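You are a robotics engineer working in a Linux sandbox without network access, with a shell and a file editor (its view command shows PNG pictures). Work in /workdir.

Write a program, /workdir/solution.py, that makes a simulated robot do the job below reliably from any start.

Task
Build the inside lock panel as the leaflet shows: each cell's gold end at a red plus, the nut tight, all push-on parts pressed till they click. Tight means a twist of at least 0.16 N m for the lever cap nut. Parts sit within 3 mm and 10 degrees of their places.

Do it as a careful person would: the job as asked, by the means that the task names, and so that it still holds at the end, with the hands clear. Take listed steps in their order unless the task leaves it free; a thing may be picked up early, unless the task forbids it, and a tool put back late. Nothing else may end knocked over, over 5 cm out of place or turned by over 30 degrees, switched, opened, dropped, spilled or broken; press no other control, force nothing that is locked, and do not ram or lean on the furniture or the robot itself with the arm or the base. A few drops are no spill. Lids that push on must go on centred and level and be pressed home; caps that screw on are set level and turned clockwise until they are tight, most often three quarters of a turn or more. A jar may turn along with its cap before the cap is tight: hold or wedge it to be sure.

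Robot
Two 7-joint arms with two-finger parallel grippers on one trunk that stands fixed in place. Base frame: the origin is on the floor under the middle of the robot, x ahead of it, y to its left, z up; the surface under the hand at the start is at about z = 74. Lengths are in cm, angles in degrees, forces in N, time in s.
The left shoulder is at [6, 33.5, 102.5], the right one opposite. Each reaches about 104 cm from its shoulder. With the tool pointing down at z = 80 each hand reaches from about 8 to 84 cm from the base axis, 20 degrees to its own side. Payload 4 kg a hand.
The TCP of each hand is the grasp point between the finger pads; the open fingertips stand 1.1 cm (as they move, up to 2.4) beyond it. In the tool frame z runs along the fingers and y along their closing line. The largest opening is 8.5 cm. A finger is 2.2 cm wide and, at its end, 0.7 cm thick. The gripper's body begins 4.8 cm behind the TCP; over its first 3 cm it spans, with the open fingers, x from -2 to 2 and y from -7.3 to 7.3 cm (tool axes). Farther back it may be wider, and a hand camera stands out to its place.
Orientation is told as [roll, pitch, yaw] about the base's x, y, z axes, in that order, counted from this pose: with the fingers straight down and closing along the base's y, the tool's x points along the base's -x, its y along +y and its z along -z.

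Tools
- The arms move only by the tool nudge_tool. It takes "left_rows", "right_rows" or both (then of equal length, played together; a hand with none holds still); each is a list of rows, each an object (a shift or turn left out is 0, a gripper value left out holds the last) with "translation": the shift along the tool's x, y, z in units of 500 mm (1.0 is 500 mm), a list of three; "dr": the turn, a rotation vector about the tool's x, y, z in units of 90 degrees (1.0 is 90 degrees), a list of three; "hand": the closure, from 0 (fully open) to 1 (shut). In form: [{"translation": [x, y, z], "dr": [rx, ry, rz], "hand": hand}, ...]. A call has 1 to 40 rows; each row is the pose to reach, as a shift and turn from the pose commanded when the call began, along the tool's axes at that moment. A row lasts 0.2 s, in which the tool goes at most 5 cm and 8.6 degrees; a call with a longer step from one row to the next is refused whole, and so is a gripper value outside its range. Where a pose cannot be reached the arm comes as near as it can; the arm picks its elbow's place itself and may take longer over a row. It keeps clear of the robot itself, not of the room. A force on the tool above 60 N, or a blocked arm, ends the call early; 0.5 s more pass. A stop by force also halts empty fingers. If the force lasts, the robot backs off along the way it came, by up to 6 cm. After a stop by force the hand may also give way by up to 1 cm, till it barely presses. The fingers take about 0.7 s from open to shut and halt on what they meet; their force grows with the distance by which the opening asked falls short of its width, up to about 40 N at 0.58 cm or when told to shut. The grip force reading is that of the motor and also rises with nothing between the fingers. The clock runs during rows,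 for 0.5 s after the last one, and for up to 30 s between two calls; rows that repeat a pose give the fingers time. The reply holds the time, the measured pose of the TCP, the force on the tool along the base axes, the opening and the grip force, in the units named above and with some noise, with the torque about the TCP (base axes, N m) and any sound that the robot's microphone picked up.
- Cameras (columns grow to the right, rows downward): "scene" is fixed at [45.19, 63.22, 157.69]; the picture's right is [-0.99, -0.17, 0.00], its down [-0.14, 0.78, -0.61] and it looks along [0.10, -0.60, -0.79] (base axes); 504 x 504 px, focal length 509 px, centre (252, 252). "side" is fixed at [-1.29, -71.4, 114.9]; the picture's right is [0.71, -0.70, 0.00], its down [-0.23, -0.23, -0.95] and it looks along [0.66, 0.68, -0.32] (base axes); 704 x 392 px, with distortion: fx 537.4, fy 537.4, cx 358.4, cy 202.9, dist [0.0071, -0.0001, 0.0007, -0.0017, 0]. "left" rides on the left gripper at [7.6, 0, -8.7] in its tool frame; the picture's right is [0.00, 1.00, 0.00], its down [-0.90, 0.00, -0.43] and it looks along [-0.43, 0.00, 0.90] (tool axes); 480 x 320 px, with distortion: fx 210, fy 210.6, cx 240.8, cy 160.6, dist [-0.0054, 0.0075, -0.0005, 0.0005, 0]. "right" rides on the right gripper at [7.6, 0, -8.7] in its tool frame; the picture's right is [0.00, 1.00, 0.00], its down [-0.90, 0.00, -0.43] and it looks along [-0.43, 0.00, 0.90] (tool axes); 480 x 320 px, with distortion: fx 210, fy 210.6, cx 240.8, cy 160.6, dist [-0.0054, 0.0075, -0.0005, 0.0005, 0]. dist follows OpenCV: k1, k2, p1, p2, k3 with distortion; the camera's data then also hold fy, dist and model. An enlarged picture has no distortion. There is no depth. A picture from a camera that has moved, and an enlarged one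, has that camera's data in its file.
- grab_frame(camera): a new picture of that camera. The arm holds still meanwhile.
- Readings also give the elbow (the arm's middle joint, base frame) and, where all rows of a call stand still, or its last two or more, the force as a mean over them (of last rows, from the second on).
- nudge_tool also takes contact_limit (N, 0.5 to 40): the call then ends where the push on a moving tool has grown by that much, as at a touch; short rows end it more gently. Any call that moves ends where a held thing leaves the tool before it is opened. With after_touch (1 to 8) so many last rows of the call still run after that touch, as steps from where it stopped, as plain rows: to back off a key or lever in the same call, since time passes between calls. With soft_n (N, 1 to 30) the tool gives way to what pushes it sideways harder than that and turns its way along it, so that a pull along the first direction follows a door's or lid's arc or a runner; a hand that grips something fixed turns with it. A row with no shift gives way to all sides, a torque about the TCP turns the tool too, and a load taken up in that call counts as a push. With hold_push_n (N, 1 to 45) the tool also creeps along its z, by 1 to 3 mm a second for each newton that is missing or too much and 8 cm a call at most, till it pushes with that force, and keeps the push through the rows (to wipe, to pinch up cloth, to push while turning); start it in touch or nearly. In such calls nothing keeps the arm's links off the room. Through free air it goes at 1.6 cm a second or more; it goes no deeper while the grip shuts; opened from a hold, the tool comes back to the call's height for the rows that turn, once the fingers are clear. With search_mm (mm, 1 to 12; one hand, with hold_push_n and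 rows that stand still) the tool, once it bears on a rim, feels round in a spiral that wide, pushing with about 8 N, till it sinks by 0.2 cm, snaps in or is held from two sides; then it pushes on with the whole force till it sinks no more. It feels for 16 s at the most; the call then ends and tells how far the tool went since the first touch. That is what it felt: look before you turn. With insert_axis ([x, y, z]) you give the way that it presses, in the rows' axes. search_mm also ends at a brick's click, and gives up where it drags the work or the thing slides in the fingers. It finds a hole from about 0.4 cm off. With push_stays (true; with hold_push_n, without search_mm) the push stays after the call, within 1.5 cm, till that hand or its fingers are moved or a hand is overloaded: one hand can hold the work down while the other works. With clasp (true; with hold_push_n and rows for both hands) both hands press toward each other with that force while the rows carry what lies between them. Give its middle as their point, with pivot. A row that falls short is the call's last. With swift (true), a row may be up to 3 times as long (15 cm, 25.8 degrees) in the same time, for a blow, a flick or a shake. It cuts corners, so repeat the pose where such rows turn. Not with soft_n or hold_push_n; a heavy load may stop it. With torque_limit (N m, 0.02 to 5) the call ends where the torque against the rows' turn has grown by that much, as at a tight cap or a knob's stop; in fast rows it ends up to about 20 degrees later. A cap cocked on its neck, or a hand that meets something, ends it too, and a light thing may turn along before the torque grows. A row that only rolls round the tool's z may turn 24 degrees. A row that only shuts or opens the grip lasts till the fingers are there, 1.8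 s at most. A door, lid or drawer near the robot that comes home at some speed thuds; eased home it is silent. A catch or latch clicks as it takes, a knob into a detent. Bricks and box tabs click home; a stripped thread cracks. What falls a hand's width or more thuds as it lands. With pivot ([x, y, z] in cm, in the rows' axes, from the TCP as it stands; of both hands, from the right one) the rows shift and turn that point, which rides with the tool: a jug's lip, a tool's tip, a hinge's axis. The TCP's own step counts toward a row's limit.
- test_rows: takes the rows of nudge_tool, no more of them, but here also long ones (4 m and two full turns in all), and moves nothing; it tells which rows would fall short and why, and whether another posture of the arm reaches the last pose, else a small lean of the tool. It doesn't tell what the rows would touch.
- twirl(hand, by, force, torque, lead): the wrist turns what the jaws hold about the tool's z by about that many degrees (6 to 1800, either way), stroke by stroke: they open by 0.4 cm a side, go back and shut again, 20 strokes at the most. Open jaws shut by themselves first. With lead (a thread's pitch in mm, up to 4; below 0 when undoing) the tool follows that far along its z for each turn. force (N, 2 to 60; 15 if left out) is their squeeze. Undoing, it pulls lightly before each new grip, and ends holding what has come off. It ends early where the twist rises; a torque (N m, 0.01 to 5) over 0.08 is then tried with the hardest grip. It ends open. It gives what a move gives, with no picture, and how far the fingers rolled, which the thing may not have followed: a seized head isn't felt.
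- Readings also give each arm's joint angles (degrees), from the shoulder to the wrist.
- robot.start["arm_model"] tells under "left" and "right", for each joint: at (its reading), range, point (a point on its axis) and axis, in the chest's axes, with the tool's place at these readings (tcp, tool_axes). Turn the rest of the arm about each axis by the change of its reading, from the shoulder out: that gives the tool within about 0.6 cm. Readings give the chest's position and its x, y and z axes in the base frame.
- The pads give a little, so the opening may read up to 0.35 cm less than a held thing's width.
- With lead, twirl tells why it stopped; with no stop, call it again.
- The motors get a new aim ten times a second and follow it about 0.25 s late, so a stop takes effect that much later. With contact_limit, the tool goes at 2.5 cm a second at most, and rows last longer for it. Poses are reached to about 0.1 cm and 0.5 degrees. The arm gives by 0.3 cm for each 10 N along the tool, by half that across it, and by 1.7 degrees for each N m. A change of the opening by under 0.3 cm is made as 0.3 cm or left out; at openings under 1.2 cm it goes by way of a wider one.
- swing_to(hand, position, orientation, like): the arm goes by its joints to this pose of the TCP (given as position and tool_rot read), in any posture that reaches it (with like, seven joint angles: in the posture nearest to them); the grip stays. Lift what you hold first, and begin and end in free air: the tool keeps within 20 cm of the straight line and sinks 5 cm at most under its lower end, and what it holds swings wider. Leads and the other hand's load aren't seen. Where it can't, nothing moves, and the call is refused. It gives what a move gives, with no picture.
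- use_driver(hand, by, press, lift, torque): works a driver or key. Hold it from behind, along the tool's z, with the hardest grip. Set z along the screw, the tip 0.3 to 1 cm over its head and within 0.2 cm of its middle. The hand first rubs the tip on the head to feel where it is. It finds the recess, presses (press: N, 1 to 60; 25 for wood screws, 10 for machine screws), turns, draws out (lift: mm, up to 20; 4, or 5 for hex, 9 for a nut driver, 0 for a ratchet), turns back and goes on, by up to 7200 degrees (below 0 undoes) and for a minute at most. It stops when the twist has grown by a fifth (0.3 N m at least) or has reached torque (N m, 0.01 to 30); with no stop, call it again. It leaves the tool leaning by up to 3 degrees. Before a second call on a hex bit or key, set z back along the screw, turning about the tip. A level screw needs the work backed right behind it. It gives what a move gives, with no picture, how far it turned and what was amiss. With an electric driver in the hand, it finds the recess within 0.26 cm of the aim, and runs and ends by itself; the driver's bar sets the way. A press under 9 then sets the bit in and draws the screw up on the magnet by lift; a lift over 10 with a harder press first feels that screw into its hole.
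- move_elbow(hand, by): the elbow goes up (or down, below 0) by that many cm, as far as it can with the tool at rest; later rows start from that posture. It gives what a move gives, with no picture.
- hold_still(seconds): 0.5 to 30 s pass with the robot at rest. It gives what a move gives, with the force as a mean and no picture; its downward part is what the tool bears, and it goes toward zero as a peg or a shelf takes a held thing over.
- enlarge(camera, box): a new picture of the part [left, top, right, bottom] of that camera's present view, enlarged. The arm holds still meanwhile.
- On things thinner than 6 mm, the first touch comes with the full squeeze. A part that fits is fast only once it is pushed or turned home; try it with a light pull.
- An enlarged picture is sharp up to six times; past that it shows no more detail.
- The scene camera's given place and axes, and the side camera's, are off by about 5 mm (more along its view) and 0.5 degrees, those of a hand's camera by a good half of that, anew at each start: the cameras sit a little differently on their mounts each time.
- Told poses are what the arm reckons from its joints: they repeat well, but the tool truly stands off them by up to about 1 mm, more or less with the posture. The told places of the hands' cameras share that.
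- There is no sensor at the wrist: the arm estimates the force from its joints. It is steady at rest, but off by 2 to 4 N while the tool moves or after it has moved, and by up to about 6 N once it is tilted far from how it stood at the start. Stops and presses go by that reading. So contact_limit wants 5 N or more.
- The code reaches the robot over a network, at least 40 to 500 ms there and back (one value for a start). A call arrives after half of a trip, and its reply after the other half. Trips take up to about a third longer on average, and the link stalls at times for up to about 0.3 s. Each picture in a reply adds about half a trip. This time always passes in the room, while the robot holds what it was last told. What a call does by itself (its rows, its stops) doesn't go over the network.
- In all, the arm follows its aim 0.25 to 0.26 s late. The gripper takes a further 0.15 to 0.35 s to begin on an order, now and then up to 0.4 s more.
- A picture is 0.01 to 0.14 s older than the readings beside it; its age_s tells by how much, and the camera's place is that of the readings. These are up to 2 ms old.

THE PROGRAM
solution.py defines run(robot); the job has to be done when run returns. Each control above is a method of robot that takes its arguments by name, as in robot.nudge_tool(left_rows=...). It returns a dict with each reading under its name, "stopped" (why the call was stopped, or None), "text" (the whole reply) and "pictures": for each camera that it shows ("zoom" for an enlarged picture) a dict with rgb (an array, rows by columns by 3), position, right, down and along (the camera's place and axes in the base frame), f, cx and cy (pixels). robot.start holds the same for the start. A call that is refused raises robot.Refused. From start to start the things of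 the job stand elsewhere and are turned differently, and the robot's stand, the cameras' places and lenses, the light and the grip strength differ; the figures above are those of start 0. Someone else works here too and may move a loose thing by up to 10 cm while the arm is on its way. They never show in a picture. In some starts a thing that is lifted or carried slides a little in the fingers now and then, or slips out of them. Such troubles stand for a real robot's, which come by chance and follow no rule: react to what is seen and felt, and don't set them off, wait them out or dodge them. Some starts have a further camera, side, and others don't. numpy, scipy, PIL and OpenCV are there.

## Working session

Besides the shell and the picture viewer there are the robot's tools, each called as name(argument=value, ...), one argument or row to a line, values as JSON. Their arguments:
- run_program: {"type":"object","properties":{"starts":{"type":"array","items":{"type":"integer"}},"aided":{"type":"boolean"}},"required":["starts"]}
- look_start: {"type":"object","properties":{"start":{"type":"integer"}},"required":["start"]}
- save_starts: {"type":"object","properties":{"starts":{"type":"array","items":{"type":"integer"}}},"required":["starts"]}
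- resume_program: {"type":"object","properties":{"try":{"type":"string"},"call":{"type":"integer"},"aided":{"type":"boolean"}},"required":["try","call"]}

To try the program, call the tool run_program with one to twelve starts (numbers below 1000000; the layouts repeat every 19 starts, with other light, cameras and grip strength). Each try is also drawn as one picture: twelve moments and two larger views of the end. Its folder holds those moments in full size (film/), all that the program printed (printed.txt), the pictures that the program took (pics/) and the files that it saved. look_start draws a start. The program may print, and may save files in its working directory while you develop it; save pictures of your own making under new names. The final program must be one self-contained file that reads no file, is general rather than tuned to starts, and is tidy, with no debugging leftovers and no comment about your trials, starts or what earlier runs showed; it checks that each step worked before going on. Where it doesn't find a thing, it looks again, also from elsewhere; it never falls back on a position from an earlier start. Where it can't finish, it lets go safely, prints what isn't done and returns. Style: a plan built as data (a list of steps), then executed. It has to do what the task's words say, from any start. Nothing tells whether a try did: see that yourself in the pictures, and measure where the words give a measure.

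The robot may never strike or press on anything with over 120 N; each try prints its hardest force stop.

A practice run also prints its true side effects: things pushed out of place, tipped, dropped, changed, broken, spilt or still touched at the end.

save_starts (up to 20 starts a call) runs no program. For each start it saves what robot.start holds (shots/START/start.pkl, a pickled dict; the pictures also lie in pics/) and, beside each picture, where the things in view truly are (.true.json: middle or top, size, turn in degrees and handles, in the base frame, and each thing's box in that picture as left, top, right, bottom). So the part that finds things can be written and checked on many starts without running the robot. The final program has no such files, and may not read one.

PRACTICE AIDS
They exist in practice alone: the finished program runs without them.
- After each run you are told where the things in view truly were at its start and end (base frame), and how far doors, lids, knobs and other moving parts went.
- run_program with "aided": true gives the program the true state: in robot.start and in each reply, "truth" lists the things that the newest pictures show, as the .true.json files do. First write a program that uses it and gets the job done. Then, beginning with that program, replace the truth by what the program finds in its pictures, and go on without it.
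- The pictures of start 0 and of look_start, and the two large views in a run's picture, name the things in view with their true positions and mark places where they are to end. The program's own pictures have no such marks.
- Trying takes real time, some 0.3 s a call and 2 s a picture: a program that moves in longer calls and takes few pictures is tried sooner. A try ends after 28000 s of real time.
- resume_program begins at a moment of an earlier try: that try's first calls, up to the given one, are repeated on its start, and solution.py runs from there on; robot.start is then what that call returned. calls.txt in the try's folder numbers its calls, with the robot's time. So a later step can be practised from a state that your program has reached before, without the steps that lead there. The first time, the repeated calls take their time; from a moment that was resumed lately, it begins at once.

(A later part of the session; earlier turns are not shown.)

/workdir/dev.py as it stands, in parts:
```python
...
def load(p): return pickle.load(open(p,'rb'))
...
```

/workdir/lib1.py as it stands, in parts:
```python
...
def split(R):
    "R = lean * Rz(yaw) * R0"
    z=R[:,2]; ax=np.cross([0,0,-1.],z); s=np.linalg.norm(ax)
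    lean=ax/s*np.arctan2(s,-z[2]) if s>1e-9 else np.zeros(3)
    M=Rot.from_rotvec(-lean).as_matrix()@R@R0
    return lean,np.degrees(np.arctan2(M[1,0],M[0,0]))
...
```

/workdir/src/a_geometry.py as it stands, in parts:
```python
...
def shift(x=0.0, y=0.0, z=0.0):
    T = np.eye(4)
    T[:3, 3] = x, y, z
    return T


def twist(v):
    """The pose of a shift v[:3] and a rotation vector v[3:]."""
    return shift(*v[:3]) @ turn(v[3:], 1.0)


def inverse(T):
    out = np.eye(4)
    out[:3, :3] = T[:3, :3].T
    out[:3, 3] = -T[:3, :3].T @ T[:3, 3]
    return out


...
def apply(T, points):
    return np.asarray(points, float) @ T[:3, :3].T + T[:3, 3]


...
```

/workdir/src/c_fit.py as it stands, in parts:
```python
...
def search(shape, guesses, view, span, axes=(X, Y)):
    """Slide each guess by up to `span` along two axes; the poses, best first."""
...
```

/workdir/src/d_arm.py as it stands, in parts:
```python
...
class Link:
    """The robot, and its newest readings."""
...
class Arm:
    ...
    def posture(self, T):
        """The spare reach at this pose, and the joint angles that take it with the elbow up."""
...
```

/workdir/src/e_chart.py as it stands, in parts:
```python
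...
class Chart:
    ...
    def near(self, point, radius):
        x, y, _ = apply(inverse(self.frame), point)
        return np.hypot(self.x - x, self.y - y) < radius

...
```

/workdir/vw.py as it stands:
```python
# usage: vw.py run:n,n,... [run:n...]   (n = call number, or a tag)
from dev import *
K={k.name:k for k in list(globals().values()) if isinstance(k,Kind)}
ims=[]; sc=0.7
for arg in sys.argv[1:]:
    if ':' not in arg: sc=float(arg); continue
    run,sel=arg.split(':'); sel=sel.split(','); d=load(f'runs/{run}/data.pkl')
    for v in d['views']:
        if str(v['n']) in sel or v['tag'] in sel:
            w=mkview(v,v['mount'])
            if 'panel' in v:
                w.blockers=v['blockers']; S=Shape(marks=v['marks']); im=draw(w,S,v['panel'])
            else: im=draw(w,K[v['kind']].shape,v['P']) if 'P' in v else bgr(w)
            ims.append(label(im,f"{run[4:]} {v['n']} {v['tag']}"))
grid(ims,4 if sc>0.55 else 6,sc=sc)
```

resume_program(
  try="019_start7",
  call=717,
  aided=true,
)

```text
start 7: the program ran to its end; ended at 1583 s after 105 calls; force stops 0; side effects: lever nut is still touched; picture: runs/023_start7/film.png
truly, at the start (base frame, cm): large trim ring middle [38.8, 43.7, 74.4], turned -112.0 degrees; medium trim ring middle [50.9, 31.3, 74.4], turned 170.0 degrees; small trim ring middle [69.2, 17.9, 74.4], turned -61.0 degrees; paddle lever middle [57.2, 43.6, 75.2], turned 118.0 degrees; battery cell middle [39.2, -14.4, 74.7], turned -129.0 degrees; battery cell middle [36.5, -30.5, 75.0], turned 109.0 degrees; battery cell middle [34.6, -39.8, 74.7], turned -152.0 degrees; battery cell middle [42.8, -43.3, 75.1], turned 166.0 degrees; lever cap nut middle [56.2, 24.2, 74.7], turned -16.0 degrees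; turn piece middle [66.6, 34.7, 75.0], turned -81.0 degrees; privacy button middle [38.3, 4.9, 74.8], turned -134.0 degrees; lamp lens middle [43.7, 3.4, 74.6], turned 170.0 degrees; radio module middle [69.6, -4.6, 74.5], turned 175.0 degrees; cell bay cover middle [66.7, -27.3, 74.6], turned -147.0 degrees; inside panel shell middle [54.0, 0.0, 78.1], turned -90.0 degrees; cell rest middle [42.5, -32.8, 74.5], turned -89.0 degrees
truly, at the end (base frame, cm): large trim ring middle [54.1, 1.3, 77.9], turned 139.0 degrees; medium trim ring middle [54.1, 6.9, 77.9], turned 87.0 degrees; small trim ring middle [54.1, 11.7, 77.9], turned -92.0 degrees; paddle lever middle [49.7, 1.3, 79.4], turned -90.0 degrees; lever cap nut middle [53.9, 1.4, 82.3], turned -14.0 degrees; turn piece middle [54.1, 6.9, 79.4], turned -90.0 degrees; privacy button middle [54.1, 11.7, 79.1], turned -94.0 degrees; lamp lens middle [54.1, 15.2, 78.2], turned 110.0 degrees; cell bay cover middle [54.1, -9.5, 77.9], turned -90.0 degrees; inside panel shell middle [54.1, 0.1, 78.1], turned -90.0 degrees; panel leaflet middle [87.1, 1.7, 87.3], turned -90.0 degrees; cell rest middle [42.5, -32.8, 74.5], turned -89.0 degrees
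z of: [150.0, -270.0]", 'the left tool went since the first touch: [-0.17, -0.1, -0.23]', 'stopped in row 6 (left hand): it sank and bears again, or is held from two sides; the commanded pose is now the measured one'] turn [ 0.07  0.08 -1.6 ] [([54.1, 1.1, 82.0], 0)] [-6.2, -1.5, 0.2] pull 0.41 -7.7 []
   undo 0.56 -0.5
-0.2 0.35 [-0.13  0.35 -1.52] [ 0.19  0.07 -1.79] [-4.7, 0.4, -0.4] 14.4 [([54.1, 1.1, 82.0], 0)] ["left joints allow a turn about the tool's z of: [150.0, -270.0]", 'the left tool went since the first touch: [0.31, -0.26, -0.28]', 'stopped in row 6 (left hand): it sank and bears again, or is held from two sides; the commanded pose is now the measured one'] turn [ 0.14  0.11 -1.76] [([54.1, 1.1, 82.0], 0)] [-5.8, -1.1, -0.3] pull 0.46 -8.4 []
   undo 0.48 -0.1
0 0 [-0.06 -0.03 -1.66] [-0.05  0.38 -1.85] [0.2, -2.0, -0.1] 10.7 [([53.9, 1.3, 82.0], 0)] ["left joints allow a turn about the tool's z of: [150.0, -270.0]", 'the left tool went since the first touch: [-0.04, 0.43, -0.17]', 'stopped in row 6 (left hand): it sank and bears again, or is held from two sides; the commanded pose is now the measured one'] turn [-0.13  0.36 -1.85] [([53.8, 1.3, 82.0], 1)] [-0.7, -1.2, 0.9] pull 0.5 -8.4 []
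   undo 0.45 -0.1
0.2 -0.05 [ 0.24 -0.03 -1.77] [ 0.03  0.15 -2.01] [-1.0, -1.7, -0.1] 13.8 [([53.9, 1.1, 82.0], 0)] ["left joints allow a turn about the tool's z of: [150.0, -270.0]", 'the left tool went since the first touch: [-0.23, 0.21, -0.2]', 'stopped in row 6 (left hand): it sank and bears again, or is held from two sides; the commanded pose is now the measured one'] turn [ 0.01  0.16 -2.03] [([54.0, 1.1, 82.0], 0)] [-2.5, -0.9, 0.0] pull 0.55 -7.5 []
   undo 0.45 0.6
-0.3 0.1 [-0.27  0.1  -1.91] [-0.02  0.33 -2.05] [0.2, -1.7, 2.1] 12.4 [([53.9, 1.3, 82.0], 0)] ["left joints allow a turn about the tool's z of: [150.0, -270.0]", 'the left tool went since the first touch: [0.26, 0.23, -0.15]', 'stopped in row 6 (left hand): it sank and bears again, or is held from two sides; the commanded pose is now the measured one'] turn [-0.08  0.35 -2.07] [([53.9, 1.3, 82.0], 0)] [-1.4, -1.6, 0.5] pull 0.62 -8.3 []
   undo 0.51 -1.6
0 0.2 [ 0.02  0.21 -2.05] [ 0.15  0.04 -2.13] [-0.5, -3.5, 6.3] 17.4 [([54.1, 1.1, 82.0], 0)] ["left joints allow a turn about the tool's z of: [150.0, -270.0]", 'the left tool went since the first touch: [0.15, -0.17, -0.05]'] turn [ 0.03  0.08 -2.11] [([54.1, 1.1, 82.0], 0)] [-5.0, -1.1, 6.7] pull 0.01 -8.2 []
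   undo 0.35 -0.4
```

```bash
cd /workdir && grep -h -B3 "REFUSED" runs/019_start{9,5,8}/log.txt | cut -c1-420 | head -50; grep -h REFUSED runs/01[0-8]*/log.txt | cut -c1-300 | head
```

```text
  167.8       inspect #74 [ 0.02  0.07 -0.01  0.39 -0.04  0.09] free [ 0.02 -0.01 -0.16] ag 0.8 y 0.07
  167.8   picked w 3.39
  167.8   SET_DOWN #74
  169.4     REFUSED swing_to swing_to was refused: it found no way there; nothing moved
--
  207.3       inspect #98 [-0.04  0.1  -0.01  0.17 -0.02  0.34] free [-0.04 -0.01  0.02] ag 0.81 y 0.1
  207.3   picked w 3.39
  207.3   SET_DOWN #98
  209.0     REFUSED swing_to swing_to was refused: it found no way there; nothing moved
--
  247.1       inspect #122 [ 0.03  0.06 -0.01 -0.11  0.79  0.23] free [ 0.04 -0.02  0.84] ag 0.79 y 0.06
  247.1   picked w 3.39
  247.1   SET_DOWN #122
  248.7     REFUSED swing_to swing_to was refused: it found no way there; nothing moved
--
  286.2       inspect #146 [-0.04  0.1  -0.03  0.19  0.28  0.02] free [-0.03 -0.04  0.37] ag 0.8 y 0.09
  286.2   picked w 3.39
  286.2   SET_DOWN #146
  287.9     REFUSED swing_to swing_to was refused: it found no way there; nothing moved
--
  325.6       inspect #170 [ 0.03  0.07 -0.04  0.09  0.14  0.16] free [ 0.03 -0.05  0.21] ag 0.8 y 0.06
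  325.6   picked w 3.39
  325.6   SET_DOWN #170
  327.2     REFUSED swing_to swing_to was refused: it found no way there; nothing moved
--
  182.3       inspect #75 [-0.01 -0.1   0.03  0.44  0.37  0.2 ] free [-0.03  0.04  0.94] ag 0.79 y -0.11
  182.3   picked w 3.39
  182.3   SET_DOWN #75
  184.2     REFUSED swing_to swing_to was refused: it found no way there; nothing moved
--
  177.4       inspect #74 [-0.    0.07  0.06 -0.1  -0.37 -0.03] free [-0.01  0.07 -0.42] ag 0.79 y 0.07
  177.4   picked w 3.4
  177.4   SET_DOWN #74
  179.1     REFUSED swing_to swing_to was refused: it found no way there; nothing moved
```

```bash
cd /workdir && grep -A12 "FIND turn piece" runs/019_start6/log.txt | cut -c1-260 | head -30; echo; grep -B14 -A6 "did not get round" runs/019_start5/log.txt | cut -c1-300 | head -40; grep -n "60 N\|force on the tool" runs/019_start5/log.txt | cut -c1-300
```

```text
  777.8   FIND turn piece #483
  782.9       recognise turn piece #486 [16.87  7.63  0.    0.03  0.    1.52] 0.87
  784.8       triangulate [16.87  7.63  0.    0.03  0.    1.79] 0.8
  784.8   first_leg TROUBLE no hand can take the turn piece where it lies
  784.8 fit TROUBLE no hand can take the turn piece where it lies
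  784.8 Traceback (most recent call last):
  File "solution.py", line 1382, in run
    try: _run(robot)
         ~~~~^^^^^^^
  File "solution.py", line 1302, in run
    builder.fit(step)
    ~~~~~~~~~~~^^^^^^
  File "solution.py", line 1343, in g

  482.5     #227 nudge l {'contact_limit': 6} tip [  0.26 -12.79   3.31] F [0.2, -1.2, 3.0] w 1.41 
  484.1   PRESS #228
  494.5     #234 nudge l {'contact_limit': 6} tip [  0.06 -12.87   4.16] F [-1.1, -0.7, 0.9] w 0.0 ['stopped in row 10 (left hand)']
  496.6     #235 nudge l {'hold_push_n': 20} tip [  0.15 -13.04   3.44] F [-3.4, 1.4, 17.9] w 0.0 
  498.6     #236 nudge l {'hold_push_n': 32} tip [  0.29 -13.05   3.25] F [-6.1, 4.7, 32.0] w 0.0 
  500.4 DONE cell
  500.4   FIND cell #237
  514.8       recognise cell #241 [-12.64 -23.13   0.72  -0.01   0.04 150.84] 0.8
  517.3       triangulate [-12.6  -23.16   0.72  -0.01   0.04 150.55] 0.7
  517.3   route right w 1.42 fits True tilt 0 cost 6.11 stop None cpu 0.0
  517.3   PICK #243
  526.2       confirm #246 [-0.32  0.28  0.  ] 0.75
  533.0     #250 nudge r {'contact_limit': 7} tip [-12.96 -22.87   1.15] F [-1.0, -2.3, 2.1] w 2.48 ['stopped in row 7 (right hand)']
  533.0       confirm #251 [-0.16  0.12  0.  ] 0.47
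  533.0   pick TROUBLE the fingers did not get round the cell
  533.0   RECOVER #251
  539.8   FIND cell #255
  543.1       recognise cell #257 [-17.29 -37.19   0.73  -0.03   0.02  78.87] 0.99
  545.7       triangulate [-17.29 -37.19   0.73  -0.03   0.02  78.9 ] 0.61
  545.7   route right w 5.0 fits False tilt 0 cost 2.08 stop [-13.63  -0.01   0.71  -0.01   0.04 150.03] cpu 0.8
  545.7   PICK #259
82:  424.8     #198 nudge r {'hold_push_n': 32} tip [  0.18 -14.69   3.4 ] F [-1.4, -1.7, 2.8] w 0.0 ['stopped in row 4 (right hand): the force on the tool passed its limit at 60 N (the readings are from after the stop); the commanded pose is now the measured one']
```

```bash
cd /workdir && sed -n 62,92p runs/019_start5/log.txt | cut -c1-260; grep -h "route" runs/019_start{9,5,8}/log.txt | grep "w 3.4" | cut -c1-200; grep -h "hold_push_n': \(20\|32\|45\)" runs/01[89]*/log.txt | grep -v "heard" | awk '{print}' | cut -c1-150 | head -70
```

```text
  367.8 DONE radio module
  367.8   FIND cell #164
  371.6       recognise cell #166 [ -2.53 -47.86   0.73  -0.02   0.02 101.93] 0.99
  374.1       triangulate [ -2.53 -47.86   0.73  -0.02   0.02 101.96] 0.96
  374.1   route right w 1.42 fits True tilt 0 cost 0.1 stop None cpu 0.0
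  374.1   PICK #168
  381.9       confirm #171 [-0.   -0.02  0.  ] 1.0
  388.8     #175 nudge r {'contact_limit': 7} tip [ -2.52 -47.93   0.49] F [-1.1, -1.8, 1.5] w 2.48 
  388.8       confirm #176 [0.02 0.01 0.  ] 0.97
  392.9       inspect #179 [ 0.02  0.05 -0.   -0.01  0.85 -0.16] free [ 0.03 -0.02  1.12] ag 0.75 y 0.05
  392.9   picked w 1.41
  392.9   INSERT #179
  399.5     #182 nudge r {'contact_limit': 12} tip [  0.05 -14.64   6.54] F [-0.5, -1.5, 0.4] w 1.41 
  399.5       inspect #183 [-0.03 -0.12 -0.01  0.    0.26  0.21] free [-0.01 -0.05  0.7 ] ag 0.73 y -0.07
  399.5       align #184 [0.11 0.02 0.02] n 167 ag 0.99
  402.6     #185 nudge r {'contact_limit': 8} tip [  0.19 -14.69   4.04] F [0.0, -1.4, 0.4] w 1.41 
  408.6     #189 nudge r {'contact_limit': 6} tip [  0.23 -14.64   3.34] F [-1.1, -1.6, 3.1] w 1.41 
  411.0   PRESS #190
  421.2     #196 nudge r {'contact_limit': 6} tip [  0.14 -14.6    4.26] F [-0.3, -1.4, 3.8] w 0.0 ['stopped in row 8 (right hand)']
  423.3     #197 nudge r {'hold_push_n': 20} tip [  0.25 -14.57   3.6 ] F [-3.8, -2.2, 15.6] w 0.0 
  424.8     #198 nudge r {'hold_push_n': 32} tip [  0.18 -14.69   3.4 ] F [-1.4, -1.7, 2.8] w 0.0 ['stopped in row 4 (right hand): the force on the tool passed its limit at 60 N (the readings are from after the stop); the commanded pose is now the measured one
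  426.9     #199 nudge r {'hold_push_n': 45} tip [  0.38 -14.67   3.34] F [-16.0, -7.5, 44.8] w 0.0 
  428.8 DONE cell
  428.8   FIND cell #200
  433.9       recognise cell #203 [-17.09 -28.94   0.72  -0.03  -0.01 -10.32] 0.92
  436.5       triangulate [-17.07 -28.94   1.1   -0.65  -6.92 -10.17] 0.97
  436.5   route left w 1.42 fits True tilt 7 cost 2.51 stop None cpu 0.9
  436.5   PICK #205
  456.5       confirm #209 [0.01 0.01 0.  ] 0.89
  463.6     #213 nudge l {'contact_limit': 7} tip [-17.29 -28.84   0.83] F [-0.4, -1.0, 0.1] w 2.56 
  463.6       confirm #214 [0.06 0.01 0.  ] 0.75
  148.6   route right w 3.4 fits False tilt 35 cost 0.71 stop [ -11.63   -0.11   -0.     -0.     -0.02 -120.08] cpu 4.3
  189.2   route right w 3.4 fits False tilt 35 cost 0.7 stop [ -13.13   -3.23   -0.      0.     -0.02 -150.08] cpu 4.1
  228.5   route right w 3.4 fits False tilt 35 cost 0.7 stop [ -13.38   -3.48   -0.      0.     -0.02 -150.08] cpu 4.1
  268.1   route right w 3.4 fits False tilt 35 cost 0.89 stop [ -13.25   -3.36   -0.      0.     -0.02 -150.08] cpu 4.1
  307.3   route right w 3.4 fits False tilt 35 cost 0.8 stop [ -13.38   -3.48   -0.      0.     -0.02 -150.08] cpu 4.3
  153.9   route left w 3.4 fits False tilt 35 cost 0.8 stop [-16.    -8.76   0.    -0.02  -0.02 -59.97] cpu 3.9
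  215.8   route left w 3.4 fits False tilt 0 cost 0.0 stop [ -13.63    0.02    0.5    -0.03  127.23 -127.29] cpu 4.2
  253.4   route right w 3.4 fits False tilt 35 cost 0.76 stop [ 11.76 -25.37   0.01  -0.03  -0.     0.03] cpu 3.9
  143.7   route right w 3.4 fits False tilt 55 cost 1.83 stop [ -13.5   -10.12   -0.01    0.02    0.02 -120.02] cpu 4.3
  371.4     #201 nudge r {'hold_push_n': 20} tip [  0.19 -14.6    3.46] F [0.8, -2.5, 15.4] w 0.0 
  373.2     #202 nudge r {'hold_push_n': 32} tip [  0.18 -14.62   3.34] F [-5.0, -3.9, 31.4] w 0.0 
  450.3     #258 nudge r {'hold_push_n': 20} tip [  0.04 -12.81   3.33] F [-3.3, -3.4, 19.1] w 0.0 
  499.9     #293 nudge r {'hold_push_n': 20} tip [  0.14 -11.03   3.35] F [-1.2, -0.5, 18.0] w 0.0 
  586.8     #357 nudge r {'hold_push_n': 20} tip [ 0.09 -9.29  3.43] F [-0.3, -1.7, 14.2] w 0.0 
  588.6     #358 nudge r {'hold_push_n': 32} tip [ 0.11 -9.27  3.33] F [-7.4, -4.8, 32.5] w 0.0 
  655.1     #394 nudge r {'hold_push_n': 20} tip [ 0.04 -9.61  4.64] F [-3.1, -3.4, 20.1] w 0.0 
  919.2     #562 nudge l {'hold_push_n': 20} tip [ 0.08 15.08  4.76] F [-7.4, 2.2, 20.2] w 0.0 
 1024.7     #634 nudge l {'hold_push_n': 20} tip [0.08 6.7  6.52] F [-4.5, 2.1, 20.5] w 0.0 
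  237.3     #115 nudge r {'hold_push_n': 20} tip [-0.01 -5.7   4.11] F [-6.0, -4.0, 20.5] w 0.0 
  285.7     #149 nudge r {'hold_push_n': 20} tip [  0.02 -14.52   3.39] F [-5.4, -2.1, 16.3] w 0.0 
  341.7     #184 nudge r {'hold_push_n': 20} tip [  0.12 -12.84   3.29] F [-3.1, -2.4, 16.7] w 0.0 
  389.8     #218 nudge r {'hold_push_n': 20} tip [  0.2  -11.09   3.31] F [-5.0, -1.6, 20.0] w 0.0 
  471.7     #274 nudge r {'hold_push_n': 20} tip [ 0.11 -9.19  3.28] F [-5.9, -2.8, 17.8] w 0.0 
  543.3     #326 nudge r {'hold_push_n': 20} tip [ 0.16 -9.61  4.58] F [-4.8, -4.1, 20.1] w 0.0 
  735.0     #451 nudge r {'hold_push_n': 20} tip [ 0.07 15.16  4.8 ] F [-4.7, -6.3, 18.9] w 0.0 
  848.0     #523 nudge l {'hold_push_n': 20} tip [0.   6.74 6.39] F [-4.9, 4.3, 20.9] w 0.0 
  336.9     #168 nudge r {'hold_push_n': 20} tip [  0.08 -14.59   3.34] F [-5.9, -1.8, 18.0] w 0.0 
  391.3     #203 nudge r {'hold_push_n': 20} tip [  0.11 -12.78   3.44] F [-5.0, -0.3, 16.9] w 0.0 
  393.3     #204 nudge r {'hold_push_n': 32} tip [  0.12 -12.79   3.33] F [-10.3, -2.1, 32.1] w 0.0 
  449.3     #239 nudge r {'hold_push_n': 20} tip [  0.17 -10.99   3.33] F [-5.4, -1.3, 19.1] w 0.0 
  569.9     #311 nudge r {'hold_push_n': 20} tip [ 0.02 -9.21  3.34] F [-3.3, -0.9, 17.0] w 0.0 
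  836.1     #468 nudge r {'hold_push_n': 20} tip [ 0.01 15.1   4.86] F [-7.7, -6.4, 19.9] w 0.0 
  890.8     #504 nudge r {'hold_push_n': 20} tip [ 0.07 11.65  6.1 ] F [-7.4, -3.7, 19.8] w 0.0 
  996.2     #562 nudge l {'hold_push_n': 20} tip [0.02 6.75 6.43] F [-6.9, 6.5, 20.6] w 0.0 
  367.7     #211 nudge r {'hold_push_n': 20} tip [  0.11 -14.63   3.35] F [-2.5, -0.6, 18.3] w 0.0 
  409.3     #245 nudge r {'hold_push_n': 20} tip [ -0.   -12.94   3.33] F [-3.7, -2.3, 16.9] w 0.0 
  454.9     #278 nudge r {'hold_push_n': 20} tip [ -0.01 -11.06   3.34] F [-1.7, 0.0, 18.9] w 0.0 
  516.4     #313 nudge r {'hold_push_n': 20} tip [ 0.02 -9.24  3.35] F [-2.8, -1.7, 21.0] w 0.0 
  939.2     #573 nudge l {'hold_push_n': 20} tip [0.05 6.64 6.45] F [-4.7, 1.2, 19.4] w 0.0 
  398.9     #191 nudge r {'hold_push_n': 20} tip [  0.18 -14.68   3.38] F [-1.2, -1.5, 14.4] w 0.0 
  400.8     #192 nudge r {'hold_push_n': 32} tip [  0.2  -14.66   3.31] F [-5.8, -2.2, 32.0] w 0.0 
  496.8     #248 nudge r {'hold_push_n': 20} tip [  0.11 -12.94   3.33] F [-2.7, -0.8, 16.2] w 0.0 
  498.8     #249 nudge r {'hold_push_n': 32} tip [  0.13 -12.94   3.31] F [-7.5, -2.0, 31.2] w 0.0 
  585.8     #302 nudge r {'hold_push_n': 20} tip [  0.21 -11.1    3.37] F [-1.1, -1.3, 14.9] w 0.0 
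  587.7     #303 nudge r {'hold_push_n': 32} tip [  0.24 -11.1    3.33] F [-5.8, -2.8, 32.3] w 0.0 
  668.6     #352 nudge r {'hold_push_n': 20} tip [ 0.2  -9.26  3.33] F [-3.5, 0.2, 19.5] w 0.0 
  670.5     #353 nudge r {'hold_push_n': 32} tip [ 0.21 -9.26  3.32] F [-7.7, -1.2, 32.4] w 0.0 
  726.6     #388 nudge r {'hold_push_n': 20} tip [ 0.08 -9.68  4.66] F [-3.9, -2.2, 20.3] w 0.0 
  939.2     #513 nudge r {'hold_push_n': 20} tip [ 0.08 15.04  4.84] F [-4.7, -5.2, 20.2] w 0.0 
 1049.0     #573 nudge r {'hold_push_n': 20} tip [ 0.1  11.56  6.08] F [-3.9, -6.5, 19.5] w 0.0 
 1113.0     #611 nudge l {'hold_push_n': 20} tip [0.02 6.63 6.42] F [-5.7, 5.2, 20.1] w 0.0 
  327.9     #170 nudge r {'hold_push_n': 20} tip [  0.18 -14.64   3.3 ] F [-0.7, -3.1, 15.4] w 0.0 
  329.9     #171 nudge r {'hold_push_n': 32} tip [  0.18 -14.64   3.29] F [-6.1, -4.2, 31.4] w 0.0 
  382.4     #206 nudge r {'hold_push_n': 20} tip [  0.05 -12.86   3.29] F [-3.4, -2.0, 19.9] w 0.0 
  384.4     #207 nudge r {'hold_push_n': 32} tip [  0.06 -12.86   3.28] F [-5.8, -2.8, 31.3] w 0.0 
  432.9     #240 nudge r {'hold_push_n': 20} tip [  0.13 -11.05   3.26] F [-2.8, -0.8, 18.6] w 0.0 
  434.9     #241 nudge r {'hold_push_n': 32} tip [  0.14 -11.04   3.25] F [-7.4, -2.3, 32.3] w 0.0 
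  488.8     #276 nudge r {'hold_push_n': 20} tip [ 0.06 -9.19  3.29] F [-2.5, -2.8, 15.4] w 0.0 
  490.8     #277 nudge r {'hold_push_n': 32} tip [ 0.08 -9.18  3.27] F [-8.4, -4.3, 32.5] w 0.0 
  919.9     #528 nudge l {'hold_push_n': 20} tip [0.15 6.6  6.5 ] F [-4.0, 2.9, 20.9] w 0.0 
  371.6     #196 nudge r {'hold_push_n': 20} tip [  0.25 -14.59   3.32] F [-3.6, -2.9, 16.7] w 0.0 
  373.5     #197 nudge r {'hold_push_n': 32} tip [  0.26 -14.59   3.31] F [-9.0, -5.2, 32.4] w 0.0 
  421.6     #230 nudge r {'hold_push_n': 20} tip [  0.18 -12.74   3.34] F [-3.6, -1.1, 16.1] w 0.0 
  423.5     #231 nudge r {'hold_push_n': 32} tip [  0.19 -12.74   3.33] F [-9.6, -3.9, 32.3] w 0.0 
  471.2     #266 nudge r {'hold_push_n': 20} tip [  0.29 -10.95   3.34] F [-3.0, -0.8, 15.4] w 0.0 
  473.1     #267 nudge r {'hold_push_n': 32} tip [  0.29 -10.94   3.32] F [-9.1, -4.1, 32.5] w 0.0 
  531.4     #302 nudge r {'hold_push_n': 20} tip [ 0.23 -9.16  3.34] F [-3.1, -3.8, 17.2] w 0.0 
  533.2     #303 nudge r {'hold_push_n': 32} tip [ 0.24 -9.16  3.33] F [-8.7, -7.0, 32.7] w 0.0 
  842.6     #486 nudge l {'hold_push_n': 20} tip [ 0.07 14.94  4.75] F [-5.5, 1.0, 19.4] w 0.0 
  962.7     #558 nudge l {'hold_push_n': 20} tip [0.12 6.67 6.49] F [-6.5, 3.0, 19.7] w 0.0 
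  423.3     #197 nudge r {'hold_push_n': 20} tip [  0.25 -14.57   3.6 ] F [-3.8, -2.2, 15.6] w 0.0 
  424.8     #198 nudge r {'hold_push_n': 32} tip [  0.18 -14.69   3.4 ] F [-1.4, -1.7, 2.8] w 0.0 ['stopped in row 4 (right hand): the force on the to
  426.9     #199 nudge r {'hold_push_n': 45} tip [  0.38 -14.67   3.34] F [-16.0, -7.5, 44.8] w 0.0 
  496.6     #235 nudge l {'hold_push_n': 20} tip [  0.15 -13.04   3.44] F [-3.4, 1.4, 17.9] w 0.0 
  498.6     #236 nudge l {'hold_push_n': 32} tip [  0.29 -13.05   3.25] F [-6.1, 4.7, 32.0] w 0.0 
  629.5     #309 nudge r {'hold_push_n': 20} tip [  0.33 -10.98   3.51] F [-1.2, -1.5, 14.2] w 0.0 
  631.5     #310 nudge r {'hold_push_n': 32} tip [  0.36 -11.07   3.33] F [-7.6, -4.3, 32.8] w 0.0 
  697.4     #345 nudge r {'hold_push_n': 20} tip [ 0.19 -9.2   3.44] F [-3.1, -3.2, 16.2] w 0.0 
  699.5     #346 nudge r {'hold_push_n': 32} tip [ 0.22 -9.21  3.35] F [-9.0, -5.2, 32.6] w 0.0 
```

```bash
cd /workdir && cat > sw0.py <<'E'
exec(open('dev.py').read())
np.set_printoptions(precision=1,suppress=True,linewidth=200)
st=load('shots/0/start.pkl')
class R: start=st
print({k:(np.array(v) if k in('at','range') else None) for k,v in st['arm_model']['right'].items()})
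link=Link(R); A={n:Arm(link,n) for n in('left','right')}
import re
for run in ['018_start0','018_start1','018_start2','018_start4']+['019_start%d'%i for i in (3,5,6,7,8,9,10,11)]:
    d=load(f'runs/{run}/data.pkl'); L=open(f'runs/{run}/log.txt').read().splitlines()
    for i,l in enumerate(L):
        if 'SET_DOWN' in l:
            n=int(l.split('#')[1]); v=[v for v in d['views'] if v['n']==n][0]
            r=[x for x in L[:i] if ' route ' in x][-1]; stop=twist(np.array([float(x) for x in re.search(r'stop \[(.*)\]',r).group(1).split()]))
            a=A[v['arm']]; goal=shift(z=3)@d['panel']@stop@inverse(v['P'])@v['tool']
            if v['kind']!='radio module': continue
            w=lambda T:apply(T,(0,0,-31))
            print(run[4:],a.name[0],'REF' if 'REFUSED' in L[i+1] else '   ','from',v['tool'][:3,3],w(v['tool']),np.array(a.posture(v['tool'])[1]),'to',goal[:3,3],w(goal),np.array(a.posture(goal)[1]))
E
./py sw0.py
```

```text
{'at': array([  2.8,  18.9, -34.8,  78.9,  10.7,  85.5, 143. ]), 'range': array([[-175.,  175.],
       [-126.,  126.],
       [-175.,  175.],
       [   2.,  145.],
       [-175.,  175.],
       [-117.,  117.],
       [-175.,  175.]]), 'point': None, 'axis': None, 'slides': None, 'tcp': None, 'tool_axes': None}
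start0 r     from [ 76.6 -15.8  79.6] [ 70.3 -20.7 109.6] [11.3 61.4  0.  53.2 -8.3 52.2 30.2] to [48.9 -6.8 79.7] [ 44.9   0.  109.6] [  40.8   44.8    0.    91.5   19.8   48.2 -114.3]
start0 l     from [47.6 -8.2 79.4] [ 25.6 -20.9  97.1] [  70.2   63.6    0.    76.4   59.4   69.8 -137.5] to [49.1  2.8 80.2] [ 49.1 -14.7 105.7] [48.2 63.   0.  57.3 22.1 87.  35.2]
start1 l     from [71.   3.7 79.7] [ 64.4  20.2 105.1] [ 12.9  57.7   0.   71.5 -47.6  39.7 -89.3] to [44.2 -7.1 79.9] [ 31.5 -29.   97.8] [  67.8   74.2    0.    46.7   40.7   97.4 -137.1]
start2 l     from [45.8  6.1 79.5] [ 45.8   6.3 110.5] [34.5 41.   0.  98.1 -0.3 40.8  3.7] to [54.8 16.9 79.7] [ 54.8  16.9 110.7] [18.9 44.   0.  90.7  0.2 45.3 40.9]
start2 l     from [56.  17.6 79.7] [ 71.5  26.5 105.1] [  6.2  65.2   0.   53.4 -19.6  90.9 -31.4] to [ 43.8 -15.6  79.7] [ 22.  -28.4  97.6] [  75.5   69.5    0.    59.1   53.    79.3 -129.8]
start4 r     from [ 64.9 -28.4  79.7] [ 57.9 -32.2 109.6] [  1.5  45.3   0.   90.4 -13.   31.7  37.4] to [46.8 23.8 79.7] [ 39.9  19.9 109.7] [ 57.6  58.1   0.   60.6   9.2  48.6 -32.9]
start4 r     from [ 64.5 -28.1  79.8] [ 58.3 -33.3 109.7] [   0.3   45.7    0.    89.4  -17.2   34.5 -127.4] to [ 42.7 -24.9  79.8] [ 49.8 -20.9 109.7] [ 16.1  39.6   0.  103.9   4.5  51.3  10.5]
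start4 r     from [ 41.3 -24.2  79.6] [ 32.4  -8.7 104.9] [ 43.3  39.6   0.  122.9  56.5  42.4  25.6] to [48.3 22.2 79.7] [60.9  0.3 97.7] [ 31.7  70.    0.   57.6 -61.5  67.9 121.8]
start3 r     from [ 76.4 -20.2  79.6] [ 68.4 -19.2 109.5] [ 12.9  59.2   0.   58.4   6.7  48.5 -23.7] to [48.3 17.8 79.6] [ 44.5  11.  109.6] [49.2 52.6  0.  73.4 -4.3 39.9 13.8]
start3 l     from [47.9 17.1 79.7] [ 38.9   1.7 105.1] [ 44.   45.2   0.  104.4  46.4  50.3  39.7] to [41.4 -7.1 79.6] [ 28.8 -29.   97.4] [  70.    73.2    0.    50.    39.1   97.1 -139.8]
start5 l REF from [48.6 -9.6 79.5] [ 30.7  -9.5 104.8] [60.2 48.4  0.  96.3 64.6 33.6 65.3] to [41.1 -9.8 79.5] [ 19.1 -22.2  97.5] [  76.8   62.7    0.    78.1   55.3   72.3 -140.9]
start5 l     from [45.2  9.  79.4] [ 45.2   8.9 110.4] [ 32.2  39.5   0.  102.1   0.2  38.5  -2.4] to [45.4 -1.2 79.4] [ 45.4  -1.1 110.4] [41.4 45.1  0.  89.  -0.3 45.8 48.7]
start5 r     from [45.2 -2.8 79.5] [ 45.2 -20.7 104.9] [ 18.2  42.4   0.  113.4 -72.5  35.  -42.8] to [ 70.6 -27.5  79.6] [ 70.7 -52.7  97.7] [-16.4  74.3   0.   46.7 -51.4  84.2 124.2]
start6 l     from [ 47.5 -18.   79.4] [ 22.3 -21.4  97.2] [  73.4   63.1    0.    77.9   72.2   58.3 -132.8] to [48.9 -1.4 80.3] [ 48.9 -18.8 105.9] [50.7 67.5  0.  46.3 21.  93.7 35.5]
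start7 r     from [63.2 -3.1 79.5] [ 63.1  -2.9 110.4] [ 28.2  59.6   0.   55.6   0.4  64.7 -33.6] to [ 68.3 -12.7  79.5] [ 68.2 -12.9 110.5] [18.4 60.7  0.  52.9 -0.3 66.1 71.8]
start7 l     from [ 68.4 -10.9  79.4] [68.4 14.5 97.2] [ 17.1  71.5   0.   54.8 -67.5  57.8 114.4] to [40.1 -6.7 80.3] [ 40.  -24.5 105.7] [59.6 66.9  0.  48.1 17.  95.7 26.8]
start8 r REF from [33.7 16.7 79.4] [ 8.6 20.8 97.2] [  87.2   60.6    0.    85.1   63.8   65.1 -142.3] to [33.8 -4.3 80.3] [ 18.6   4.6 105.8] [ 71.8  40.5   0.  115.5  51.5  45.3  34.2]
start9 r REF from [27.1  5.7 79.7] [ 32.6  22.5 105.2] [64.6 60.1  0.  65.6  4.2 89.   5.3] to [30.4 11.1 79.8] [ 8.5 24.  97.6] [  87.5   62.8    0.    77.5   47.6   78.8 -144.5]
start9 r REF from [28.6 -1.  79.7] [ 37.7  14.2 105.2] [56.4 54.8  0.  78.6  1.5 81.4  1.8] to [29.9  8.7 79.8] [17.2 30.7 97.6] [  80.1   71.1    0.    55.    32.1   99.9 -147.9]
start9 r REF from [28.4 -1.4 79.7] [ 37.5  13.9 105.1] [56.5 54.5  0.  79.5  1.6 81.   2.6] to [29.6  8.4 79.8] [17.  30.2 97.9] [  80.2   70.     0.    57.2   31.7   98.2 -148.8]
start9 r REF from [28.4 -1.2 79.8] [ 37.3  14.3 105.1] [56.8 54.8  0.  78.9  2.  81.5  2. ] to [29.8  8.5 79.8] [17.2 30.5 97.7] [  80.1   70.7    0.    55.9   31.9   99.2 -148.5]
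start9 r REF from [28.3 -1.4 79.8] [ 37.2  14.1 105.1] [56.8 54.6  0.  79.3  1.9 81.3  2.3] to [29.6  8.4 79.8] [16.9 30.4 97.6] [  80.3   70.6    0.    56.2   31.9   99.1 -148.7]
start10 l     from [ 37.7 -22.2  79.5] [ 37.8 -22.2 110.5] [60.3 58.7  0.  57.5 -0.2 63.9 31.2] to [39.7  8.1 79.5] [ 39.7   8.2 110.5] [ 36.9  35.9   0.  110.3  -0.4  33.7  23.3]
start10 r     from [40.  15.8 79.6] [ 49.4   0.7 105. ] [ 38.3  53.    0.   83.5 -47.7  50.3 -62.6] to [ 65.6 -34.3  79.6] [ 53.  -56.2  97.5] [-25.8  58.6   0.   90.3 -73.1  58.3 143. ]
start11 r     from [ 47.2 -21.1  79.6] [ 47.1 -21.2 110.6] [ 16.7  36.4   0.  108.9  -0.2  34.6  30.1] to [45.3 -5.1 79.6] [ 45.4  -5.2 110.6] [35.7 41.2  0.  97.4 -0.2 41.4 54.6]
start11 r     from [45.3 -3.8 79.7] [ 45.3  14.1 105. ] [50.4 59.8  0.  66.5 21.6 82.8 31. ] to [ 59.9 -41.   79.8] [ 60.1 -66.4  97.6] [-31.3  68.6   0.   61.4 -44.2  87.7 138.6]
```

```bash
cd /workdir && cat > lay0.py <<'E'
import json,glob,numpy as np
for s in range(19):
    T={}
    for f in glob.glob(f'shots/{s}/pics/*.true.json')+glob.glob(f'shots/{s}/*.true.json'):
        j=json.load(open(f)); j=j if isinstance(j,list) else j.get('things',j)
        for t in j: T[t['name'],tuple(t['centre'])]=t
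    p=[t for t in T.values() if t['name'].startswith('inside')][0]['centre']
    L=[t['centre'] for t in T.values() if 'leaflet' in t['name']]
    P=[t for t in T.values() if t['name'] not in('inside panel shell','panel leaflet','cell rest')]
    d=lambda t:min(np.hypot(t['centre'][0]-6,t['centre'][1]-y) for y in(-33.5,33.5))
    far=sorted(P,key=d)[::-1][:2]; near=min(P,key=lambda t:t['centre'][0])
    print(s,p[:2],'leaf',L[:1],len(P),'far',[(t['name'][:8],t['centre'][:2],round(d(t))) for t in far],'near',near['name'][:8],near['centre'][:2],'relx',round(min(t['centre'][0] for t in P)-p[0]),round(max(t['centre'][0] for t in P)-p[0]))
E
./py lay0.py; ./py vw.py 019_start6:486,488 1.0
```

```text
0 [64.0, 0.0] leaf [] 14 far [('small tr', [74.5, 3.6], 75), ('radio mo', [77.2, -15.5], 73)] near battery  [45.1, -24.8] relx -19 13
1 [59.0, -5.0] leaf [] 14 far [('lever ca', [81.7, 26.4], 76), ('radio mo', [71.5, 2.5], 72)] near battery  [41.0, -40.8] relx -18 23
2 [59.0, -10.0] leaf [] 14 far [('lever ca', [72.4, 6.1], 72), ('privacy ', [70.7, -12.2], 68)] near battery  [40.5, -55.4] relx -18 13
3 [59.0, 5.0] leaf [] 14 far [('radio mo', [76.8, -20.3], 72), ('paddle l', [74.3, 42.0], 69)] near battery  [41.0, -31.0] relx -18 18
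4 [54.0, -5.0] leaf [] 14 far [('turn pie', [63.3, -0.4], 66), ('cell bay', [70.7, -40.6], 65)] near battery  [33.8, -40.2] relx -20 17
5 [59.0, 0.0] leaf [] 14 far [('lamp len', [69.9, -7.8], 69), ('large tr', [71.7, 42.8], 66)] near battery  [41.7, -37.1] relx -17 13
6 [64.0, 0.0] leaf [] 14 far [('turn pie', [80.9, 7.7], 79), ('cell bay', [74.8, -32.1], 69)] near small tr [47.1, 13.7] relx -17 17
7 [54.0, 0.0] leaf [] 14 far [('radio mo', [69.6, -4.6], 70), ('small tr', [69.2, 17.9], 65)] near battery  [34.6, -39.8] relx -19 16
8 [49.0, 5.0] leaf [] 14 far [('paddle l', [65.7, 39.0], 60), ('battery ', [57.2, -18.1], 53)] near small tr [33.3, 9.9] relx -16 17
9 [44.0, 10.0] leaf [] 14 far [('lamp len', [52.3, -0.7], 57), ('cell bay', [55.8, -23.7], 51)] near battery  [25.3, -15.8] relx -19 12
10 [54.0, -10.0] leaf [] 14 far [('lever ca', [63.7, -6.9], 64), ('turn pie', [65.2, 26.4], 60)] near battery  [34.7, -36.9] relx -19 11
11 [59.0, -10.0] leaf [] 14 far [('lever ca', [70.4, 11.0], 68), ('cell bay', [69.7, -27.0], 64)] near battery  [40.1, -45.2] relx -19 11
12 [59.0, -5.0] leaf [] 14 far [('turn pie', [70.8, 3.9], 71), ('radio mo', [71.7, -12.6], 69)] near lamp len [38.5, 3.7] relx -20 13
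13 [64.0, -5.0] leaf [] 14 far [('lever ca', [77.6, 3.6], 78), ('turn pie', [76.1, -10.9], 74)] near radio mo [44.4, -44.6] relx -20 14
14 [54.0, -10.0] leaf [] 14 far [('lamp len', [64.4, -4.8], 65), ('privacy ', [66.8, -12.8], 64)] near battery  [37.7, -32.9] relx -16 13
15 [54.0, -5.0] leaf [] 14 far [('radio mo', [66.3, -8.8], 65), ('turn pie', [66.1, 33.0], 60)] near battery  [37.2, -29.2] relx -17 12
16 [54.0, -5.0] leaf [] 14 far [('lamp len', [67.6, 11.4], 65), ('lever ca', [64.1, -10.5], 62)] near battery  [36.9, -40.6] relx -17 14
17 [54.0, 10.0] leaf [] 14 far [('lamp len', [67.4, -8.0], 66), ('radio mo', [66.7, 16.9], 63)] near battery  [34.2, -33.2] relx -20 13
18 [44.0, 0.0] leaf [] 14 far [('privacy ', [61.8, 18.7], 58), ('paddle l', [56.4, 8.8], 56)] near battery  [27.1, -40.1] relx -17 18
```

View /workdir/runs/019_start6/film.png

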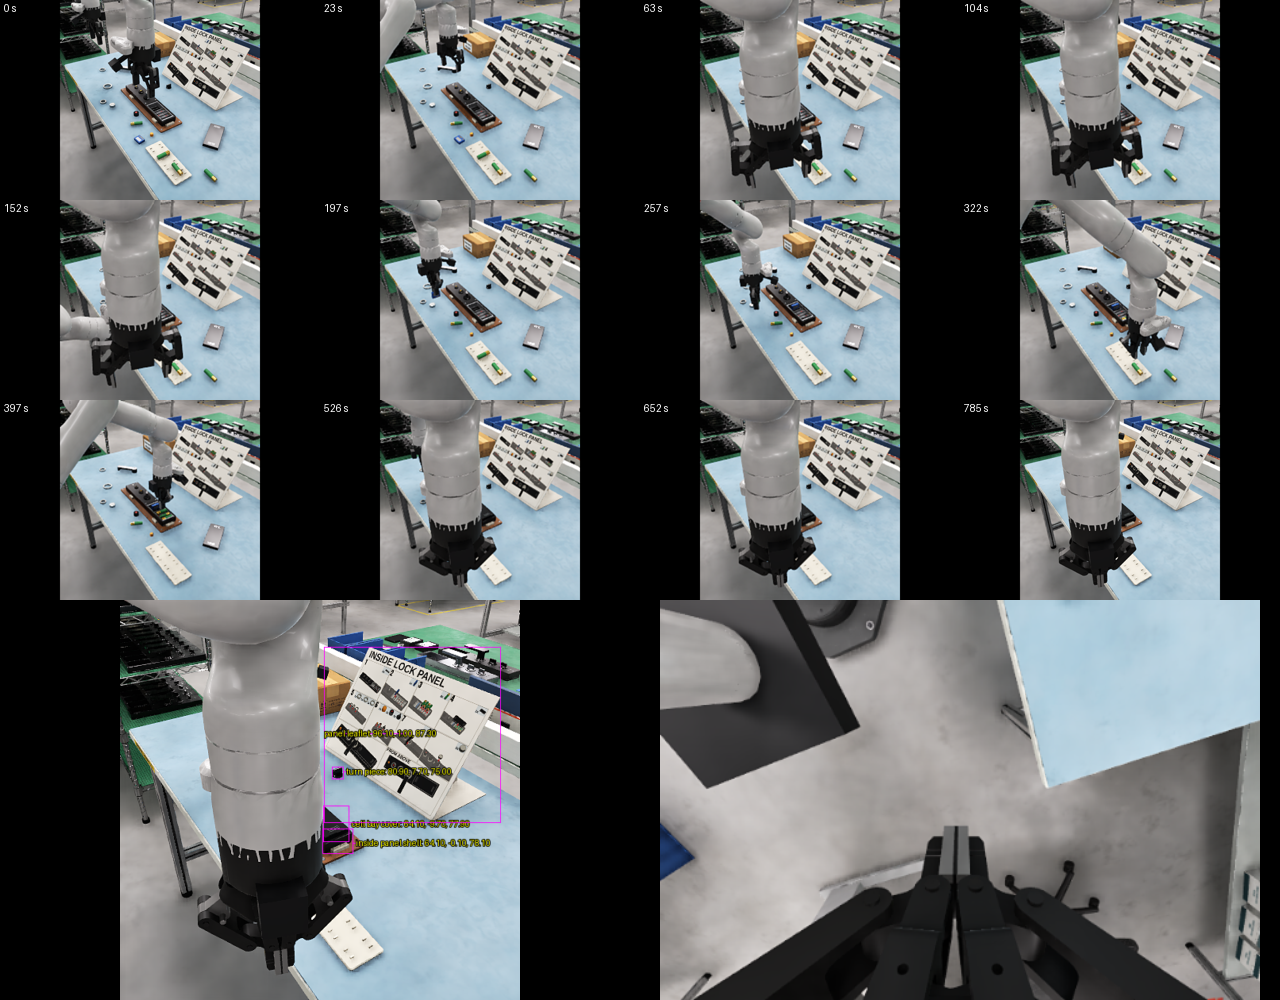

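```bash
cd /workdir && grep -B8 -A12 "left the tool" runs/019_start10/log.txt | cut -c1-250 | head -30; echo; grep -B8 -A14 "has shifted" runs/019_start3/log.txt | cut -c1-200 | head -30; for r in runs/01[89]*; do echo $r $(cat $r/printed.txt | cut -c1-70 | tr '\n' ';'); done
```

```text
  952.4   route right w 2.3 fits True tilt 0 cost 0.34 stop None cpu 0.1
  952.4   PICK #520
  964.4       confirm #524 [0.07 0.05 0.  ] 0.74
  970.6     #528 nudge r {'contact_limit': 7} tip [-13.29  32.93   0.51] F [1.1, -0.9, 2.0] w 3.4 
  970.6       confirm #529 [ 0.04 -0.02  0.  ] 0.8
  974.1       inspect #532 [-0.04 -0.09  0.04  0.03  0.58 -0.  ] free [-0.1   0.11  0.69] ag 0.8 y -0.09
  974.1   picked w 2.28
  974.1   INSERT #532
  976.1     #533 nudge r {} tip [-13.34  32.84  11.6 ] F [1.0, -0.3, 1.6] w 0.0 ['heard: thud', 'stopped in row 5 (right hand): the held thing left the tool; the commanded pose is now the measured one']
  976.1   insert TROUBLE the right hand was stopped on its way: stopped in row 5 (right hand): the held thing left the tool; the commanded pose is now the measured one
  976.1   RECOVER #533
  990.1   FIND privacy button #538
  992.7       recognise privacy button #540 [-14.45  32.05   0.     0.    -0.     0.1 ] 0.67
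  994.8       triangulate [ -14.46   32.08    0.      0.      0.01 -179.9 ] 0.67
  994.8   route right w 2.3 fits True tilt 0 cost 0.25 stop None cpu 0.1
  994.8   PICK #542
 1006.9       confirm #546 [0.09 0.07 0.  ] 0.77
 1013.3     #550 nudge r {'contact_limit': 7} tip [-14.31  32.16   0.41] F [3.8, -1.0, 3.2] w 3.4 
 1013.3       confirm #551 [-0.02 -0.01  0.  ] 0.77
 1016.7       inspect #554 [ 0.04 -0.08  0.01 -0.19  0.49  0.  ] free [0.04 0.01 0.62] ag 0.79 y -0.09
 1016.7   picked w 2.19
 1016.7   INSERT #554

  606.0       confirm #348 [-0.    0.04  0.  ] 0.89
  609.9     #350 nudge l {'contact_limit': 7} tip [ 4.86 30.28  0.36] F [-1.4, -0.6, 1.6] w 5.85 
  609.9       confirm #351 [0.02 0.03 0.  ] 0.89
  613.9       inspect #354 [-0.03 -0.09  0.   -0.24 -0.42  0.  ] free [-0.03  0.   -0.45] ag 0.97 y -0.09
  613.9   picked w 4.62
  613.9   INSERT #354
  621.9     #357 nudge l {'contact_limit': 12} tip [-0.17  1.16  7.82] F [-0.3, 0.6, 2.5] w 4.59 
  621.9       inspect #358 [-0.52  0.16 -0.01 -0.25  2.79 -0.  ] free [-0.22 -0.35  6.14] ag 0.33 y 0.07
  621.9     inspect TROUBLE the large trim ring has shifted in the fingers
  621.9   insert TROUBLE the large trim ring has shifted in the fingers
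  621.9   RECOVER #358
  628.4     #361 nudge l {'contact_limit': 12} tip [-13.45 -13.54   4.1 ] F [0.2, 0.4, 1.4] w 4.59 
  633.2     #362 nudge l {'contact_limit': 6} tip [-13.47 -13.59   0.18] F [0.1, -0.1, -0.2] w 4.59 
  645.8   FIND large trim ring #367
  648.2       recognise large trim ring #369 [-13.51 -13.48   0.01  -0.03  -0.    -0.03] 0.95
  650.2       triangulate [-13.51 -13.48   0.01  -0.03  -0.    -0.03] 0.93
  650.2   route left w 4.7 fits True tilt 0 cost 0.01 stop None cpu 0.1
  650.2   PICK #371
  663.6       confirm #375 [ 0.02 -0.03  0.  ] 1.0
  668.6     #378 nudge l {'contact_limit': 7} tip [-13.41 -13.53   0.41] F [-0.4, 0.6, 0.0] w 5.88 
  668.6       confirm #379 [ 0.02 -0.03  0.  ] 0.93
  672.5       inspect #382 [-0.08 -0.05  0.05  0.09  0.   -0.  ] free [-0.1   0.08 -0.33] ag 0.95 y -0.05
  672.5   picked w 4.69
  672.5   INSERT #382
runs/018_start0 the cell is not where it was seen;the cell is not where it was seen;the cell is not where it was seen;
runs/018_start1 the cell bay cover is not where it was seen;
runs/018_start2 the cell is not where it was seen;the nut did not come tight;the lever cap nut was not found;e 1057, in find; raise Trouble(f"the {kind.name} was not found");<run_path>.Trouble: the lever cap nut was not found;;
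runs/018_start4 the right hand was stopped on its way: stopped in row 5 (right hand): ;the lever cap nut is not where it was seen;the nut did not come tight;the lever cap nut was not found;e 1057, in find; raise Trouble(f"the {kind.name} was not found");<run_path>.Trouble: the lever cap nut was not found;;
runs/019_start10 the radio module is not where it was seen;the right hand was stopped on its way: stopped in row 5 (right hand): ;
runs/019_start11 the nut did not come tight;the lever cap nut was not found;e 1057, in find; raise Trouble(f"the {kind.name} was not found");<run_path>.Trouble: the lever cap nut was not found;;
runs/019_start3 the large trim ring has shifted in the fingers;
runs/019_start5 swing_to was refused: it found no way there; nothing moved;the fingers did not get round the cell;
runs/019_start6 no hand can take the turn piece where it lies;no hand can take the {self.kind.name} where it lies");<run_path>.Trouble: no hand can take the turn piece where it lies;;
runs/019_start7 the radio module is not where it was seen;the nut did not come tight;the lever cap nut was not found;e 1057, in find; raise Trouble(f"the {kind.name} was not found");<run_path>.Trouble: the lever cap nut was not found;;
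runs/019_start8 swing_to was refused: it found no way there; nothing moved;
runs/019_start9 swing_to was refused: it found no way there; nothing moved;swing_to was refused: it found no way there; nothing moved;swing_to was refused: it found no way there; nothing moved;swing_to was refused: it found no way there; nothing moved;swing_to was refused: it found no way there; nothing moved; raise Trouble(f"the {step.kind.name} could not be fitted");<run_path>.Trouble: the radio module could not be fitted;;
```

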